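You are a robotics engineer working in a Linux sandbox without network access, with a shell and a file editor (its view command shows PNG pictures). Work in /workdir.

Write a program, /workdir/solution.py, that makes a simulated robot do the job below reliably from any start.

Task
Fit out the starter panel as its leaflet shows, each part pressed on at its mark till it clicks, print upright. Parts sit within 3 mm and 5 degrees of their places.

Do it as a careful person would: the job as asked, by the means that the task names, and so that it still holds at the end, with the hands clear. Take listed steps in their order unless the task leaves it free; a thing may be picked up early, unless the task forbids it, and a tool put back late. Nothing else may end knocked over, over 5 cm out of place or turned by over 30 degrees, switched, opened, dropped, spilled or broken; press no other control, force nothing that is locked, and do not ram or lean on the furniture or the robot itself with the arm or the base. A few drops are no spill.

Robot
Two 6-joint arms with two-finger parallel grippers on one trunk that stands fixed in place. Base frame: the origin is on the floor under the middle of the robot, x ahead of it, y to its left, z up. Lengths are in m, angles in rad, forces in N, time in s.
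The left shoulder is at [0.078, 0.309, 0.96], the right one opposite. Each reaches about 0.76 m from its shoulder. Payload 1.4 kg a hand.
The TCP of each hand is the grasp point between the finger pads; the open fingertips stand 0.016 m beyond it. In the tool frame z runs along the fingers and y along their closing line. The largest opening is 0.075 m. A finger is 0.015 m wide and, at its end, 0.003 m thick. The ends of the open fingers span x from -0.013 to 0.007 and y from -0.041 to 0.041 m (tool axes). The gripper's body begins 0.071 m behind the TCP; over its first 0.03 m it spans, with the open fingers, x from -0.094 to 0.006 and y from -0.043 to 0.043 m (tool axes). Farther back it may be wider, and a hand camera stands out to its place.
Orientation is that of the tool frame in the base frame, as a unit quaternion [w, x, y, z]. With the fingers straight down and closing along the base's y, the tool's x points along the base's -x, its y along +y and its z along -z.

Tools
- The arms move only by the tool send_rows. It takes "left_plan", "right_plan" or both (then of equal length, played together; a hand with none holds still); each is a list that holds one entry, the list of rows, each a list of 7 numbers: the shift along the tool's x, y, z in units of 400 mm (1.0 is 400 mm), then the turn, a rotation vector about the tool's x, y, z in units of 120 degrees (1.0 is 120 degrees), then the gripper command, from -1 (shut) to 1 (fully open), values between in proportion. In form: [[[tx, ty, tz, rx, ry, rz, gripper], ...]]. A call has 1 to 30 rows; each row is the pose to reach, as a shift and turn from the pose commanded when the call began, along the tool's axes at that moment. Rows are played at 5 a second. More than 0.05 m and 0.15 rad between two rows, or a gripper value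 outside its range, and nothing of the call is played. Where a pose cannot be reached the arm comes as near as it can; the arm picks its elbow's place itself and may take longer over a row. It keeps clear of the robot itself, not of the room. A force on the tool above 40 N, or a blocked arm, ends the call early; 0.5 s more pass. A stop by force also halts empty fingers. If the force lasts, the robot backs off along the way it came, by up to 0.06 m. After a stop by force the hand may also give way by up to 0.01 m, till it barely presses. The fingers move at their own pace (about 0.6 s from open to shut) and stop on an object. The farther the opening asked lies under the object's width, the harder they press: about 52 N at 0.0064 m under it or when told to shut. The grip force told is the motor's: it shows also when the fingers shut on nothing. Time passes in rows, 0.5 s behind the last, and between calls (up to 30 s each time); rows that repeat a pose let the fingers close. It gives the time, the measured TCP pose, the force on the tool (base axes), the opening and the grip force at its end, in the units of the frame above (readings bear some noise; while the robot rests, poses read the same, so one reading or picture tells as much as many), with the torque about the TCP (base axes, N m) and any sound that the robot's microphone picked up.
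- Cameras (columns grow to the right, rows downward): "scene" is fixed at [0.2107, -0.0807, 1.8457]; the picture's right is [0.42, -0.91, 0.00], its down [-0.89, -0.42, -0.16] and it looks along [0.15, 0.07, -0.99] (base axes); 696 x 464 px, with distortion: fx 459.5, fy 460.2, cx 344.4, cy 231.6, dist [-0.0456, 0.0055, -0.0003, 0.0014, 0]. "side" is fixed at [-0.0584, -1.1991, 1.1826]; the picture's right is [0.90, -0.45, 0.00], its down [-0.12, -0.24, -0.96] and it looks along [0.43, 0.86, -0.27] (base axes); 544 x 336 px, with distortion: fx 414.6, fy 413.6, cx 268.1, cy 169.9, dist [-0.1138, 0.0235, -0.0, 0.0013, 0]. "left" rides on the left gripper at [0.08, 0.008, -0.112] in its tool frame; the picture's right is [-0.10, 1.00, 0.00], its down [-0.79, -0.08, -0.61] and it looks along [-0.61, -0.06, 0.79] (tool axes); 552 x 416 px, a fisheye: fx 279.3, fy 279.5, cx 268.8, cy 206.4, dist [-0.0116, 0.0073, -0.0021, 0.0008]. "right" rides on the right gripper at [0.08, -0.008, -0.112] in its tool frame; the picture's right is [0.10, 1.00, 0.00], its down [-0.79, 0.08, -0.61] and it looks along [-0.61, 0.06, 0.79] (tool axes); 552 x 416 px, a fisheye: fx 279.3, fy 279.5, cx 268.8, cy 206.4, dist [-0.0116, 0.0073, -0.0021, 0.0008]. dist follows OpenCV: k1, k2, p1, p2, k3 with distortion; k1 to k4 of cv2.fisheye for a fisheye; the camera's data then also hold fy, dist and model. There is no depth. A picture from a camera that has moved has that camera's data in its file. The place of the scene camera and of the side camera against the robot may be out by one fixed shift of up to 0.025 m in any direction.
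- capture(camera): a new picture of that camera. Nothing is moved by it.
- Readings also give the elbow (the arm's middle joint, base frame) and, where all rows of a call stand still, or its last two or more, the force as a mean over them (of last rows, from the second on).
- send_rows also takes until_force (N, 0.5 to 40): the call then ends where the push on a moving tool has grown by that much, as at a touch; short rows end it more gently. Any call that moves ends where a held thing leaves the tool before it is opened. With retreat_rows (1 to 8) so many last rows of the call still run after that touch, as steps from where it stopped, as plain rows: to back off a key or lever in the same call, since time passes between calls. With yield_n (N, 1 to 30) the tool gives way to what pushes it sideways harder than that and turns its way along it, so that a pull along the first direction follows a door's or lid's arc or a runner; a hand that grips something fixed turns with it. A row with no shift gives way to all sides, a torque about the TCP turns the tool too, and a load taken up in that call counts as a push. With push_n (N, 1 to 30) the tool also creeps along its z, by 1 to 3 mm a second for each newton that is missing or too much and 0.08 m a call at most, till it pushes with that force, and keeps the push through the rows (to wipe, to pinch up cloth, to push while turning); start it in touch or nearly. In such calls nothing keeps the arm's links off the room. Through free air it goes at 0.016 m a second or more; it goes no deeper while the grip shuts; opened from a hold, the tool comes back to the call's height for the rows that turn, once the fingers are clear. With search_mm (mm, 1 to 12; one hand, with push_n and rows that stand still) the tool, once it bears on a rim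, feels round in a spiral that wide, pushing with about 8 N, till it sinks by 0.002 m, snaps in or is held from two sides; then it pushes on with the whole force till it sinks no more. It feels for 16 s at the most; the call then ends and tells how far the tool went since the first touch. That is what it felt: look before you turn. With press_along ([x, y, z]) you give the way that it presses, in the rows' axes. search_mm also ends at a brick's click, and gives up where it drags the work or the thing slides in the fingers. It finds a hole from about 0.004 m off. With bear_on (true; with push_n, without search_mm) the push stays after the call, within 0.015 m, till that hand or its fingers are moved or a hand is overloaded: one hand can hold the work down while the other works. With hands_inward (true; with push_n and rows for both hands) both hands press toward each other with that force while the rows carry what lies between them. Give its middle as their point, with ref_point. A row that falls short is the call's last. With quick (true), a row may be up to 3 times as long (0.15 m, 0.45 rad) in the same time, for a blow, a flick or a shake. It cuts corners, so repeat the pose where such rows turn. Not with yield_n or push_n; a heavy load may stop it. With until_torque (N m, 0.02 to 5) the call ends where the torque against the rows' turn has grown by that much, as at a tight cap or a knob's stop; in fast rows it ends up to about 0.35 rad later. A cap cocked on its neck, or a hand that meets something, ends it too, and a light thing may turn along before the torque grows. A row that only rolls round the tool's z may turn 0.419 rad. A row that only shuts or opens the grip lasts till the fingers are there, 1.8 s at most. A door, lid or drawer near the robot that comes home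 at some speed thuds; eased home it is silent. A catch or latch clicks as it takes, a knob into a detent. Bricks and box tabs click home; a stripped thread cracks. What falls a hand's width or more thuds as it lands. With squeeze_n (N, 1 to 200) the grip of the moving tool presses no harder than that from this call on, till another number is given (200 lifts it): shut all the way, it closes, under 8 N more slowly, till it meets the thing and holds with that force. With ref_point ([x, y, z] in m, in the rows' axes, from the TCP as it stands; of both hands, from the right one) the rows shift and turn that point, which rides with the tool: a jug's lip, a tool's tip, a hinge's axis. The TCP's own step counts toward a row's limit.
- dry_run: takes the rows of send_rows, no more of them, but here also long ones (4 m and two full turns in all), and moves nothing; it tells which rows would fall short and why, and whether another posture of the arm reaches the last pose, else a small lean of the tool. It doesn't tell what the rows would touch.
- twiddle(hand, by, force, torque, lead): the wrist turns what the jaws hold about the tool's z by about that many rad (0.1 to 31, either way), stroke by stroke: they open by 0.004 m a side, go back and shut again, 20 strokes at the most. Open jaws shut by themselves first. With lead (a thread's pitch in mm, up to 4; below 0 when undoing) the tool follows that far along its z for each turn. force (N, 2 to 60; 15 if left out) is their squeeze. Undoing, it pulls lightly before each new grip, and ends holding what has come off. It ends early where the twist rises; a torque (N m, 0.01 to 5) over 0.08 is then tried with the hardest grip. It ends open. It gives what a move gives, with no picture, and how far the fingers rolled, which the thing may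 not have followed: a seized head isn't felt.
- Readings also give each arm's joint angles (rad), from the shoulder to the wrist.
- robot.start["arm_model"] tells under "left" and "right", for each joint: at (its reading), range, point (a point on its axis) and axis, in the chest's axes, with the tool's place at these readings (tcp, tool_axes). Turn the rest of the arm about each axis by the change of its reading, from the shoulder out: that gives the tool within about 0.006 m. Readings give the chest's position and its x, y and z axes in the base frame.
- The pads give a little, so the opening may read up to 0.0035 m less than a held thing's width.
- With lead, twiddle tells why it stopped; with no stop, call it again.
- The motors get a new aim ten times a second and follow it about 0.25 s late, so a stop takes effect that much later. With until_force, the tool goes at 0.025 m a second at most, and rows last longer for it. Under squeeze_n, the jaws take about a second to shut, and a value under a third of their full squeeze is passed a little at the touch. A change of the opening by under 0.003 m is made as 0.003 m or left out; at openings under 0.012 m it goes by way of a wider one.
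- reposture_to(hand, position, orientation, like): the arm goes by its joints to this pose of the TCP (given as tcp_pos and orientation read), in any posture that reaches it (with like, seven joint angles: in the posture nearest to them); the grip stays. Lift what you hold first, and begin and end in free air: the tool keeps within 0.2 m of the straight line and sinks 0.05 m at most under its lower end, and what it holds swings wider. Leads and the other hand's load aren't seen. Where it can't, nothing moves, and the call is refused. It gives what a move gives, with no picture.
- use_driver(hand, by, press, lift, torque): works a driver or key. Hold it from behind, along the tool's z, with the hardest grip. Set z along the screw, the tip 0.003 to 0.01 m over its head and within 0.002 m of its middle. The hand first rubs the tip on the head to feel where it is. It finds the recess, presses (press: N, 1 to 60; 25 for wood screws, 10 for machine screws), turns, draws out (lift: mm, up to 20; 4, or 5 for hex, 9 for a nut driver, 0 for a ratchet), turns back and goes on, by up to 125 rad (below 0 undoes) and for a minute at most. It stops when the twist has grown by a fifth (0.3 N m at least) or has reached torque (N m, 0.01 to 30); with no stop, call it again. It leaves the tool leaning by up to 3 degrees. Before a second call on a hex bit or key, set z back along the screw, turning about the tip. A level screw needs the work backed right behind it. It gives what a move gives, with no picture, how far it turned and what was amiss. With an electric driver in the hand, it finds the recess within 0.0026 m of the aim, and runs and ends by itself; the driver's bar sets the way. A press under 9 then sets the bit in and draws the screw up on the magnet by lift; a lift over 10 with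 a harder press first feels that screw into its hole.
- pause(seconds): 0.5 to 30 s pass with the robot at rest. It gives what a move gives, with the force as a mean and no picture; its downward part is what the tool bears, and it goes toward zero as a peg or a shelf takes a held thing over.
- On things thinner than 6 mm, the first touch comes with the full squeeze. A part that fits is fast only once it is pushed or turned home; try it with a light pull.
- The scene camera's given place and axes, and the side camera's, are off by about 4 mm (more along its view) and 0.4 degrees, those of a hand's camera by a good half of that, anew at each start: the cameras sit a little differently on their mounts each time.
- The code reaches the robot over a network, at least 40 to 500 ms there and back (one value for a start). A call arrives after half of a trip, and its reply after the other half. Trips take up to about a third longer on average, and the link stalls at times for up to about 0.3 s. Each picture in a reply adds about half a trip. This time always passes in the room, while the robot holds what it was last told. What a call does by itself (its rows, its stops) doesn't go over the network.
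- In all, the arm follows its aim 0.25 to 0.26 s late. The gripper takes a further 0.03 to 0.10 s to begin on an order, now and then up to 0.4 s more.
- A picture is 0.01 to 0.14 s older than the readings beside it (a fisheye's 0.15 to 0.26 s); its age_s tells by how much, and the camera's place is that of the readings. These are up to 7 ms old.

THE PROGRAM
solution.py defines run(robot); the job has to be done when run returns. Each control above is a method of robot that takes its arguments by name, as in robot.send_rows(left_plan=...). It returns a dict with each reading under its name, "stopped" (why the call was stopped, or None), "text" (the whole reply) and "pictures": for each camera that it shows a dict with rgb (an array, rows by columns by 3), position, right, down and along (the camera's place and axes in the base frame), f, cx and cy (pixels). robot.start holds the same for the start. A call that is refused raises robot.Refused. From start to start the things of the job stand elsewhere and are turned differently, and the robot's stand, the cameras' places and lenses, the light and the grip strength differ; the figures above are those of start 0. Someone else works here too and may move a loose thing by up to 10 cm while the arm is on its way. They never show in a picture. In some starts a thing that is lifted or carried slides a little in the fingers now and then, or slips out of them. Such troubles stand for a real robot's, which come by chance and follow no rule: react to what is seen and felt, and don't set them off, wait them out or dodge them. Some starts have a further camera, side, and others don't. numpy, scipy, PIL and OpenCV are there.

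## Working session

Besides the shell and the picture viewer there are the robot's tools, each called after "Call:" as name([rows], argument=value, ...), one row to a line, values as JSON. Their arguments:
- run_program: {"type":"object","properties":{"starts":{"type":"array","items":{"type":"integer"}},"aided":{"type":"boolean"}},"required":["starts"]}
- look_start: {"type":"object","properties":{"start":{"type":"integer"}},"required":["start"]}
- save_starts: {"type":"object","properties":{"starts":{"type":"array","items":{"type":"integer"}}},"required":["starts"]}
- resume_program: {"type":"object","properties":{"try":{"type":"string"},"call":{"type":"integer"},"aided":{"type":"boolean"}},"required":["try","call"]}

Start 0 reads:
clock: 0.0
left_tcp_pos: [0.3519, 0.482, 0.9524]
left_orientation: [0.001, -0.006, 1.0, 0.009]
left_wrist_force: [-0.1, 0.1, 0.6]
left_wrist_torque: [0.02, 0.02, -0.01]
left_finger_gap: 0.075
left_grasp_force: 0.1
left_joint angles: [-0.492, 0.421, 0.0, 1.424, 1.288, 1.585, -0.478]
left_elbow: [0.1732, 0.3599, 1.201]
right_tcp_pos: [0.2394, -0.4907, 1.0074]
right_orientation: [-0.002, 0.004, 1.0, -0.005]
right_wrist_force: [1.4, -0.7, 0.9]
right_wrist_torque: [-0.03, 0.01, 0.01]
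right_finger_gap: 0.075
right_grasp_force: 0.1
right_joint angles: [-0.702, 0.082, 0.0, 1.632, 1.424, 1.58, -0.695]
right_elbow: [0.0921, -0.3268, 1.2229]
chest position: [-0.0001, -0.0001, 0.9598]
chest axes: [[1.0, 0.0, 0.0], [0.0, 1.0, 0.0], [0.0, 0.0, 1.0]]
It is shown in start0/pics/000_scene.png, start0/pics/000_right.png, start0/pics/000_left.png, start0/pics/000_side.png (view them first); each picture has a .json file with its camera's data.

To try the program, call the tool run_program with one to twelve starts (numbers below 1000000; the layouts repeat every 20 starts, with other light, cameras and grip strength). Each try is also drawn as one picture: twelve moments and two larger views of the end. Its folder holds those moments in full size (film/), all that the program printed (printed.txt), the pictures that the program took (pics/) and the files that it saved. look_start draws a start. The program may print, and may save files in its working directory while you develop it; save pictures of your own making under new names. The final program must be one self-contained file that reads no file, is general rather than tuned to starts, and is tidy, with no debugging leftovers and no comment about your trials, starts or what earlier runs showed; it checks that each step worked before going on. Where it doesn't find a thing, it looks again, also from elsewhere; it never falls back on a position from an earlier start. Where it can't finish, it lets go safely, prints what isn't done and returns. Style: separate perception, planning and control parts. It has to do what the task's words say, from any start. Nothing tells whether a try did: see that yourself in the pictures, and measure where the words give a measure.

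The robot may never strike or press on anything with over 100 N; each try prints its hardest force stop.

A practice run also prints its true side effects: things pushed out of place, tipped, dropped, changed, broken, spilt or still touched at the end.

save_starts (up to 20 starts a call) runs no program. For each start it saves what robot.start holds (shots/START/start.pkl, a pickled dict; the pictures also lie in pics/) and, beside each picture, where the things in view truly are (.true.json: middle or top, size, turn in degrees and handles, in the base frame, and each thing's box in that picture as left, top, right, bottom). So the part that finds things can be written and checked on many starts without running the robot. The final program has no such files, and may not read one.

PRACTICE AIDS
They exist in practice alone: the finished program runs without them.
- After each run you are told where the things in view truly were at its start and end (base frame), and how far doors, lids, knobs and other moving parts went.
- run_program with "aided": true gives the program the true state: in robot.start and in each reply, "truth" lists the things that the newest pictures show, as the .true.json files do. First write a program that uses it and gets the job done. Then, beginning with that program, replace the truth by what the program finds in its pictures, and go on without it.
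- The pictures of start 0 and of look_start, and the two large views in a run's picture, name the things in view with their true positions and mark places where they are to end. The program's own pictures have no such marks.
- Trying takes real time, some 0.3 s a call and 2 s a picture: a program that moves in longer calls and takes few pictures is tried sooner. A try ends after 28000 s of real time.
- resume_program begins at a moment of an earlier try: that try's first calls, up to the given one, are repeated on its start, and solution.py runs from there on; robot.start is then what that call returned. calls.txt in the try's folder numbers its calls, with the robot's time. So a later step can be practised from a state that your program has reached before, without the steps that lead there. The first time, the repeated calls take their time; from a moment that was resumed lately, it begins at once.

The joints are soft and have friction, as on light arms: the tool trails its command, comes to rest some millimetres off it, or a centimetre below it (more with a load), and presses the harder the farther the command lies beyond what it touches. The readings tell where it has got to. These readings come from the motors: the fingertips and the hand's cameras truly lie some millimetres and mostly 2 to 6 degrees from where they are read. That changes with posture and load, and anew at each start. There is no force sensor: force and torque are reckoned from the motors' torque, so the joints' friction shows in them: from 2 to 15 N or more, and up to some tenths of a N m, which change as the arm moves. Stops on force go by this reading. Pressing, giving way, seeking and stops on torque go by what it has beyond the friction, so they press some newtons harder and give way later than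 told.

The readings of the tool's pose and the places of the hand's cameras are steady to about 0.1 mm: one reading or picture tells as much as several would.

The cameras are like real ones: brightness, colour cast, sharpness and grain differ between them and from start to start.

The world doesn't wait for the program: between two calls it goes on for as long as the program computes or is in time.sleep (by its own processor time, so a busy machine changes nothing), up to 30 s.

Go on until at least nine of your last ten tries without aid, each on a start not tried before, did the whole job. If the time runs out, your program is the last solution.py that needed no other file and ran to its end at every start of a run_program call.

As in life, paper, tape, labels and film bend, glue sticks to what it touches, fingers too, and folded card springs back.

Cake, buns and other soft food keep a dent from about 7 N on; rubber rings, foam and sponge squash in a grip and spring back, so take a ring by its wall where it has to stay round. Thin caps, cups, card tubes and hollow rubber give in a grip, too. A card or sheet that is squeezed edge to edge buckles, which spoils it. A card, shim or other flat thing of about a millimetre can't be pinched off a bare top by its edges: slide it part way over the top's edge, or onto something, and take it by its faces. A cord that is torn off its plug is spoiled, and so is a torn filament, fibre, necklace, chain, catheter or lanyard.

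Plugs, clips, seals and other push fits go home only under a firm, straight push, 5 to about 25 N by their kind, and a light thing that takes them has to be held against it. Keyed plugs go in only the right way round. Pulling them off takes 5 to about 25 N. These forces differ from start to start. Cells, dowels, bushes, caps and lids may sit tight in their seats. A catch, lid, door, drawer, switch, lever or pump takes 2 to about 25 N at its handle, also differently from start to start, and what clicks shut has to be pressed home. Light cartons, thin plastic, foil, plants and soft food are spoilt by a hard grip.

```bash
cd /workdir; ls -laR . | head -60; cat start0/pics/*.json; nproc; free -g; python3 -c "import cv2, scipy, numpy; print(cv2.__version__, scipy.__version__, numpy.__version__)"; python3 --version; pip list 2>/dev/null
```

```text
.:
total 16
drwxr-xr-x  4 agent agent 4096 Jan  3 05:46 .
drwxr-xr-x 22 root  root  4096 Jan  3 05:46 ..
drwxr-xr-x  2 agent agent 4096 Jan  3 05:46 pics
drwxr-xr-x  3 agent agent 4096 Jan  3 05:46 start0

./pics:
total 8
drwxr-xr-x 2 agent agent 4096 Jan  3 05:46 .
drwxr-xr-x 4 agent agent 4096 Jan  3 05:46 ..

./start0:
total 12
drwxr-xr-x 3 agent agent 4096 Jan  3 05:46 .
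drwxr-xr-x 4 agent agent 4096 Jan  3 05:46 ..
drwxr-xr-x 2 agent agent 4096 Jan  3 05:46 pics

./start0/pics:
total 1396
drwxr-xr-x 2 agent agent   4096 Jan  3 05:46 .
drwxr-xr-x 3 agent agent   4096 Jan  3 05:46 ..
-rw-r--r-- 1 agent agent    276 Jan  1  1970 000_left.json
-rw-r--r-- 1 agent agent 327245 Jan  1  1970 000_left.png
-rw-r--r-- 1 agent agent    277 Jan  1  1970 000_right.json
-rw-r--r-- 1 agent agent 343910 Jan  1  1970 000_right.png
-rw-r--r-- 1 agent agent    275 Jan  1  1970 000_scene.json
-rw-r--r-- 1 agent agent 481357 Jan  1  1970 000_scene.png
-rw-r--r-- 1 agent agent    273 Jan  1  1970 000_side.json
-rw-r--r-- 1 agent agent 249093 Jan  1  1970 000_side.png
{"position": [0.2706, 0.4876, 1.0643], "right": [0.0846, 0.9963, 0.0168], "down": [0.7868, -0.0772, 0.6124], "along": [0.6115, -0.0386, -0.7904], "f": 279.3, "cx": 268.8, "cy": 206.4, "fy": 279.5, "dist": [-0.0116, 0.0073, -0.0021, 0.0008], "model": "fisheye", "age_s": 0.155}{"position": [0.1603, -0.4974, 1.1187], "right": [-0.0903, 0.9958, -0.0096], "down": [0.7896, 0.0773, 0.6087], "along": [0.6069, 0.0474, -0.7934], "f": 279.3, "cx": 268.8, "cy": 206.4, "fy": 279.5, "dist": [-0.0116, 0.0073, -0.0021, 0.0008], "model": "fisheye", "age_s": 0.199}{"position": [0.2107, -0.0807, 1.8457], "right": [0.423, -0.9061, 0.0], "down": [-0.8943, -0.4175, -0.1608], "along": [0.1457, 0.068, -0.987], "f": 459.5, "cx": 344.4, "cy": 231.6, "fy": 460.2, "dist": [-0.0456, 0.0055, -0.0003, 0.0014, 0], "model": "radial", "age_s": 0.113}{"position": [-0.0584, -1.1991, 1.1826], "right": [0.8951, -0.4458, 0.0], "down": [-0.122, -0.245, -0.9618], "along": [0.4288, 0.861, -0.2737], "f": 414.6, "cx": 268.1, "cy": 169.9, "fy": 413.6, "dist": [-0.1138, 0.0235, -0.0, 0.0013, 0], "model": "radial", "age_s": 0.079}2
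               total        used        free      shared  buff/cache   available
Mem:               3           0           3           0           0           3
Swap:              0           0           0
4.12.0 1.16.1 2.3.5
Python 3.13.15
```

View /workdir/start0/pics/000_scene.png

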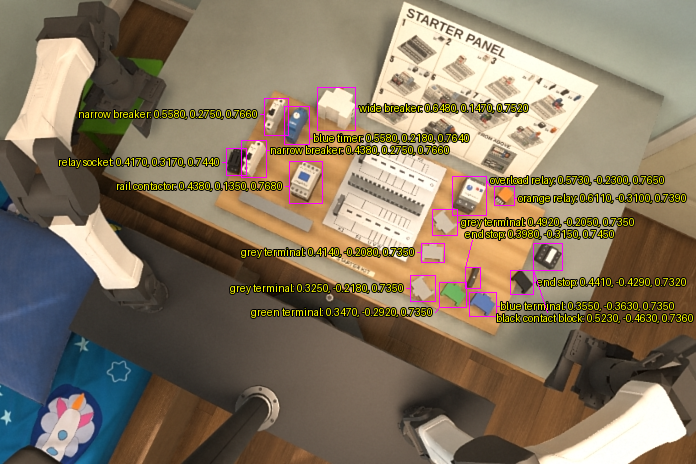

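View /workdir/start0/pics/000_right.png

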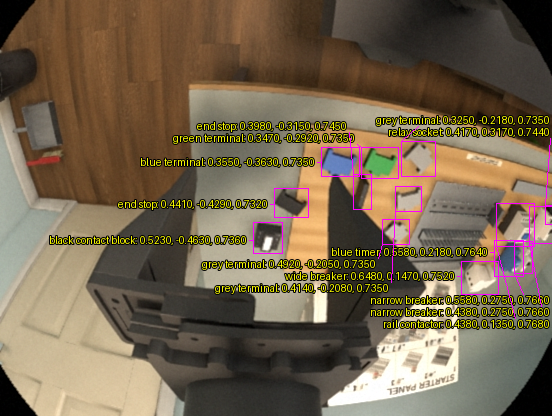

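View /workdir/start0/pics/000_left.png

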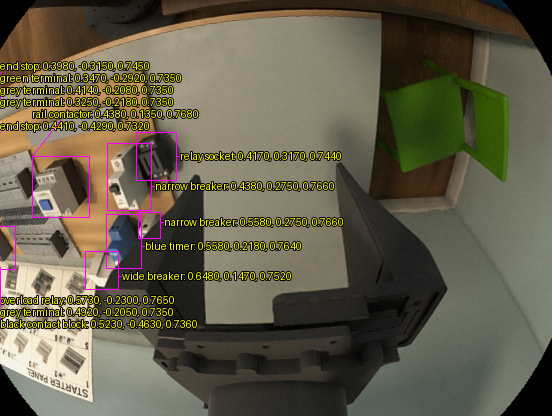

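View /workdir/start0/pics/000_side.png

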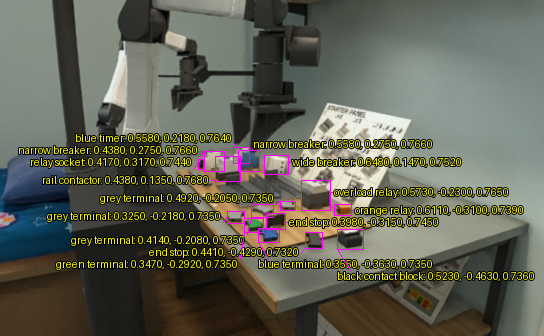

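Call:
save_starts(starts=[0,1,2,3,4,5,6,7,8,9,10,11,12,13,14,15,16,17,18,19])

```text
shots/0: start.pkl, pics/000_scene.true.json, pics/000_right.true.json, pics/000_left.true.json, pics/000_side.true.json
shots/1: start.pkl, pics/000_scene.true.json, pics/000_right.true.json, pics/000_left.true.json, pics/000_side.true.json
shots/2: start.pkl, pics/000_scene.true.json, pics/000_right.true.json, pics/000_left.true.json, pics/000_side.true.json
shots/3: start.pkl, pics/000_scene.true.json, pics/000_right.true.json, pics/000_left.true.json, pics/000_side.true.json
shots/4: start.pkl, pics/000_scene.true.json, pics/000_right.true.json, pics/000_left.true.json, pics/000_side.true.json
shots/5: start.pkl, pics/000_scene.true.json, pics/000_right.true.json, pics/000_left.true.json, pics/000_side.true.json
shots/6: start.pkl, pics/000_scene.true.json, pics/000_right.true.json, pics/000_left.true.json, pics/000_side.true.json
shots/7: start.pkl, pics/000_scene.true.json, pics/000_right.true.json, pics/000_left.true.json, pics/000_side.true.json
shots/8: start.pkl, pics/000_scene.true.json, pics/000_right.true.json, pics/000_left.true.json, pics/000_side.true.json
shots/9: start.pkl, pics/000_scene.true.json, pics/000_right.true.json, pics/000_left.true.json, pics/000_side.true.json
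shots/10: start.pkl, pics/000_scene.true.json, pics/000_right.true.json, pics/000_left.true.json, pics/000_side.true.json
shots/11: start.pkl, pics/000_scene.true.json, pics/000_right.true.json, pics/000_left.true.json, pics/000_side.true.json
shots/12: start.pkl, pics/000_scene.true.json, pics/000_right.true.json, pics/000_left.true.json, pics/000_side.true.json
shots/13: start.pkl, pics/000_scene.true.json, pics/000_right.true.json, pics/000_left.true.json, pics/000_side.true.json
shots/14: start.pkl, pics/000_scene.true.json, pics/000_right.true.json, pics/000_left.true.json, pics/000_side.true.json
shots/15: start.pkl, pics/000_scene.true.json, pics/000_right.true.json, pics/000_left.true.json, pics/000_side.true.json
shots/16: start.pkl, pics/000_scene.true.json, pics/000_right.true.json, pics/000_left.true.json, pics/000_side.true.json
shots/17: start.pkl, pics/000_scene.true.json, pics/000_right.true.json, pics/000_left.true.json, pics/000_side.true.json
shots/18: start.pkl, pics/000_scene.true.json, pics/000_right.true.json, pics/000_left.true.json, pics/000_side.true.json
shots/19: start.pkl, pics/000_scene.true.json, pics/000_right.true.json, pics/000_left.true.json, pics/000_side.true.json
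```

```bash
cd /workdir; ls -la shots/0 shots/0/pics; cat shots/0/pics/000_scene.true.json; python3 -c "
import pickle
d=pickle.load(open('shots/0/start.pkl','rb'))
for k,v in d.items():
    if k=='pictures':
        for c,p in v.items(): print(c,{a:(b if a!='rgb' else b.shape) for a,b in p.items()})
    else: print(k,v)
"
```

```text
shots/0:
total 2848
drwxr-xr-x  3 agent agent    4096 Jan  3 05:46 .
drwxr-xr-x 22 agent agent    4096 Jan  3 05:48 ..
drwxr-xr-x  2 agent agent    4096 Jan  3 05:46 pics
-rw-r--r--  1 agent agent 2900509 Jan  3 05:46 start.pkl

shots/0/pics:
total 1364
drwxr-xr-x 2 agent agent   4096 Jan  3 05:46 .
drwxr-xr-x 3 agent agent   4096 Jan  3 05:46 ..
-rw-r--r-- 1 agent agent    276 Jan  1  1970 000_left.json
-rw-r--r-- 1 agent agent 312621 Jan  1  1970 000_left.png
-rw-r--r-- 1 agent agent   2751 Jan  1  1970 000_left.true.json
-rw-r--r-- 1 agent agent    277 Jan  1  1970 000_right.json
-rw-r--r-- 1 agent agent 331357 Jan  1  1970 000_right.png
-rw-r--r-- 1 agent agent   2756 Jan  1  1970 000_right.true.json
-rw-r--r-- 1 agent agent    275 Jan  1  1970 000_scene.json
-rw-r--r-- 1 agent agent 471164 Jan  1  1970 000_scene.png
-rw-r--r-- 1 agent agent   2812 Jan  1  1970 000_scene.true.json
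-rw-r--r-- 1 agent agent    273 Jan  1  1970 000_side.json
-rw-r--r-- 1 agent agent 229901 Jan  1  1970 000_side.png
-rw-r--r-- 1 agent agent   2814 Jan  1  1970 000_side.true.json
{"time_s": 0.0, "things": [{"name": "wide breaker", "centre": [0.648, 0.147, 0.752], "size": [0.053, 0.08, 0.074], "yaw": 0.0, "tilt": 101, "foot_top_z": [0.718, 0.786], "box": [317, 87, 355, 130]}, {"name": "narrow breaker", "centre": [0.558, 0.275, 0.766], "size": [0.018, 0.08, 0.074], "yaw": -90.0, "tilt": 0, "foot_top_z": [0.729, 0.803], "box": [264, 98, 288, 135]}, {"name": "narrow breaker", "centre": [0.438, 0.275, 0.766], "size": [0.018, 0.08, 0.074], "yaw": -90.0, "tilt": 0, "foot_top_z": [0.729, 0.803], "box": [241, 140, 266, 177]}, {"name": "blue timer", "centre": [0.558, 0.218, 0.764], "size": [0.022, 0.08, 0.07], "yaw": -90.0, "tilt": 0, "foot_top_z": [0.729, 0.799], "box": [284, 106, 309, 144]}, {"name": "relay socket", "centre": [0.417, 0.317, 0.744], "size": [0.027, 0.058, 0.03], "yaw": 99.0, "tilt": 0, "foot_top_z": [0.729, 0.759], "box": [226, 148, 246, 175]}, {"name": "end stop", "centre": [0.441, -0.429, 0.732], "size": [0.01, 0.048, 0.033], "yaw": -90.0, "tilt": 95, "foot_top_z": [0.72, 0.744], "box": [510, 270, 533, 294]}, {"name": "rail contactor", "centre": [0.438, 0.135, 0.768], "size": [0.045, 0.076, 0.079], "yaw": -90.0, "tilt": 0, "foot_top_z": [0.729, 0.808], "box": [289, 161, 322, 203]}, {"name": "overload relay", "centre": [0.573, -0.23, 0.765], "size": [0.045, 0.072, 0.073], "yaw": -90.0, "tilt": 0, "foot_top_z": [0.729, 0.802], "box": [452, 176, 486, 215]}, {"name": "grey terminal", "centre": [0.325, -0.218, 0.735], "size": [0.012, 0.05, 0.042], "yaw": 109.0, "tilt": 90, "foot_top_z": [0.729, 0.741], "box": [410, 275, 435, 301]}, {"name": "grey terminal", "centre":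 [0.492, -0.205, 0.735], "size": [0.012, 0.05, 0.042], "yaw": 113.0, "tilt": 90, "foot_top_z": [0.729, 0.741], "box": [432, 209, 457, 235]}, {"name": "grey terminal", "centre": [0.414, -0.208, 0.735], "size": [0.012, 0.05, 0.042], "yaw": 19.0, "tilt": 90, "foot_top_z": [0.729, 0.741], "box": [421, 243, 444, 262]}, {"name": "blue terminal", "centre": [0.355, -0.363, 0.735], "size": [0.012, 0.05, 0.042], "yaw": 0.0, "tilt": 90, "foot_top_z": [0.729, 0.741], "box": [469, 292, 496, 316]}, {"name": "green terminal", "centre": [0.347, -0.292, 0.735], "size": [0.012, 0.05, 0.042], "yaw": 0.0, "tilt": 90, "foot_top_z": [0.729, 0.741], "box": [439, 282, 466, 307]}, {"name": "end stop", "centre": [0.398, -0.315, 0.745], "size": [0.01, 0.048, 0.033], "yaw": -90.0, "tilt": 0, "foot_top_z": [0.729, 0.762], "box": [465, 267, 480, 288]}, {"name": "orange relay", "centre": [0.611, -0.31, 0.739], "size": [0.021, 0.027, 0.041], "yaw": -18.0, "tilt": 90, "foot_top_z": [0.729, 0.75], "box": [494, 186, 514, 205]}, {"name": "black contact block", "centre": [0.523, -0.463, 0.736], "size": [0.044, 0.046, 0.032], "yaw": -7.0, "tilt": 0, "foot_top_z": [0.72, 0.752], "box": [533, 243, 562, 270]}]}stopped None
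text clock: 0.0
left_tcp_pos: [0.3519, 0.482, 0.9524]
left_orientation: [0.001, -0.006, 1.0, 0.009]
left_wrist_force: [-0.1, 0.1, 0.6]
left_wrist_torque: [0.02, 0.02, -0.01]
left_finger_gap: 0.075
left_grasp_force: 0.1
left_joint angles: [-0.492, 0.421, 0.0, 1.424, 1.288, 1.585, -0.478]
left_elbow: [0.1732, 0.3599, 1.201]
right_tcp_pos: [0.2394, -0.4907, 1.0074]
right_orientation: [-0.002, 0.004, 1.0, -0.005]
right_wrist_force: [1.4, -0.7, 0.9]
right_wrist_torque: [-0.03, 0.01, 0.01]
right_finger_gap: 0.075
right_grasp_force: 0.1
right_joint angles: [-0.702, 0.082, 0.0, 1.632, 1.424, 1.58, -0.695]
right_elbow: [0.0921, -0.3268, 1.2229]
chest position: [-0.0001, -0.0001, 0.9598]
chest axes: [[1.0, 0.0, 0.0], [0.0, 1.0, 0.0], [0.0, 0.0, 1.0]]
clock 0.0
left_tcp_pos [0.3519, 0.482, 0.9524]
left_orientation [0.001, -0.006, 1.0, 0.009]
left_wrist_force [-0.1, 0.1, 0.6]
left_wrist_torque [0.02, 0.02, -0.01]
left_finger_gap 0.075
left_grasp_force 0.1
left_joint angles [-0.492, 0.421, 0.0, 1.424, 1.288, 1.585, -0.478]
left_elbow [0.1732, 0.3599, 1.201]
right_tcp_pos [0.2394, -0.4907, 1.0074]
right_orientation [-0.002, 0.004, 1.0, -0.005]
right_wrist_force [1.4, -0.7, 0.9]
right_wrist_torque [-0.03, 0.01, 0.01]
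right_finger_gap 0.075
right_grasp_force 0.1
right_joint angles [-0.702, 0.082, 0.0, 1.632, 1.424, 1.58, -0.695]
right_elbow [0.0921, -0.3268, 1.2229]
chest position [-0.0001, -0.0001, 0.9598]
chest axes [[1.0, 0.0, 0.0], [0.0, 1.0, 0.0], [0.0, 0.0, 1.0]]
scene {'position': array([ 0.2107, -0.0807,  1.8457]), 'right': array([ 0.423 , -0.9061,  0.    ]), 'down': array([-0.8943, -0.4175, -0.1608]), 'along': array([ 0.1457,  0.068 , -0.987 ]), 'f': 459.5, 'cx': 344.4, 'cy': 231.6, 'fy': 460.2, 'dist': array([-0.0456,  0.0055, -0.0003,  0.0014,  0.    ]), 'model': 'radial', 'age_s': 0.113, 'rgb': (464, 696, 3)}
right {'position': array([ 0.1603, -0.4974,  1.1187]), 'right': array([-0.0903,  0.9958, -0.0096]), 'down': array([0.7896, 0.0773, 0.6087]), 'along': array([ 0.6069,  0.0474, -0.7934]), 'f': 279.3, 'cx': 268.8, 'cy': 206.4, 'fy': 279.5, 'dist': array([-0.0116,  0.0073, -0.0021,  0.0008]), 'model': 'fisheye', 'age_s': 0.199, 'rgb': (416, 552, 3)}
left {'position': array([0.2706, 0.4876, 1.0643]), 'right': array([0.0846, 0.9963, 0.0168]), 'down': array([ 0.7868, -0.0772,  0.6124]), 'along': array([ 0.6115, -0.0386, -0.7904]), 'f': 279.3, 'cx': 268.8, 'cy': 206.4, 'fy': 279.5, 'dist': array([-0.0116,  0.0073, -0.0021,  0.0008]), 'model': 'fisheye', 'age_s': 0.155, 'rgb': (416, 552, 3)}
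side {'position': array([-0.0584, -1.1991,  1.1826]), 'right': array([ 0.8951, -0.4458,  0.    ]), 'down': array([-0.122 , -0.245 , -0.9618]), 'along': array([ 0.4288,  0.861 , -0.2737]), 'f': 414.6, 'cx': 268.1, 'cy': 169.9, 'fy': 413.6, 'dist': array([-0.1138,  0.0235, -0.    ,  0.0013,  0.    ]), 'model': 'radial', 'age_s': 0.079, 'rgb': (336, 544, 3)}
arm_model {'left': {'at': [-0.49183, 0.42028, 0.0, 1.42332, 1.28788, 1.58458, -0.47909], 'range': [[-2.58309, 3.01942], [-1.53589, 2.05949], [0.0, 0.0], [0.03491, 3.05433], [-1.53589, 1.53589], [0.03491, 3.10669], [-2.05949, 2.05949]], 'point': [[0.06, 0.3, -0.0409], [0.0776, 0.3094, 0.0], [0.0776, 0.3094, 0.0], [0.1726, 0.3603, 0.241], [0.3948, 0.4793, 0.2328], [0.4303, 0.4984, 0.1592], [0.3956, 0.4803, 0.1235]], 'axis': [[0.0, 0.0, -1.0], [-0.4722, 0.8815, 0.0], [0.0, 0.0, 0.0], [-0.4722, 0.8815, 0.0], [-0.4722, 0.8815, 0.0], [0.8814, 0.4722, 0.0101], [-0.0023, -0.0169, 0.9999]], 'slides': [False, False, False, False, False, False, False], 'tcp': [0.3519, 0.482, -0.0076], 'tool_axes': [[-0.9999, -0.0128, -0.0026], [-0.0128, 0.9998, 0.0169], [0.0023, 0.0169, -0.9999]]}, 'right': {'at': [-0.7018, 0.08255, 0.0, 1.63136, 1.42349, 1.58022, -0.69482], 'range': [[-2.58309, 3.01942], [-1.53589, 2.05949], [0.0, 0.0], [0.03491, 3.05433], [-1.53589, 1.53589], [0.03491, 3.10669], [-2.05949, 2.05949]], 'point': [[0.06, -0.3, -0.0409], [0.0753, -0.3129, 0.0], [0.0753, -0.3129, 0.0], [0.0919, -0.3269, 0.2631], [0.2836, -0.489, 0.2875], [0.314, -0.5147, 0.2137], [0.2837, -0.4896, 0.1782]], 'axis': [[0.0, 0.0, 1.0], [0.6456, 0.7637, 0.0], [0.0, 0.0, 0.0], [0.6456, 0.7637, 0.0], [0.6456, 0.7637, 0.0], [-0.7637, 0.6456, -0.0042], [-0.0029, -0.0099, -0.9999]], 'slides': [False, False, False, False, False, False, False], 'tcp': [0.2394, -0.4906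, 0.0474], 'tool_axes': [[-1.0, 0.007, 0.0028], [0.0069, 0.9999, -0.0099], [-0.0029, -0.0099, -0.9999]]}}
```

```bash
cd /workdir; mkdir -p tmp; python3 -c "
import cv2
im=cv2.imread('shots/0/pics/000_scene.png')
c=im[0:350,200:620]
cv2.imwrite('tmp/a.png',cv2.resize(c,None,fx=3.5,fy=3.5,interpolation=cv2.INTER_CUBIC))
import numpy as np
for k in range(4):
    ims=[cv2.imread(f'shots/{i}/pics/000_scene.png') for i in range(k*6,min(20,k*6+6))]
    print([i.shape for i in ims])
    ims=[cv2.resize(i,(696,464)) for i in ims]
    while len(ims)<6: ims.append(ims[0]*0)
    cv2.imwrite(f'tmp/m{k}.png',np.vstack([np.hstack(ims[0:2]),np.hstack(ims[2:4]),np.hstack(ims[4:6])]))
"
```

```text
[(464, 696, 3), (464, 696, 3), (464, 696, 3), (464, 696, 3), (464, 696, 3), (464, 696, 3)]
[(464, 696, 3), (464, 696, 3), (464, 696, 3), (464, 696, 3), (464, 696, 3), (464, 696, 3)]
[(464, 696, 3), (464, 696, 3), (464, 696, 3), (464, 696, 3), (464, 696, 3), (464, 696, 3)]
[(464, 696, 3), (464, 696, 3)]
```

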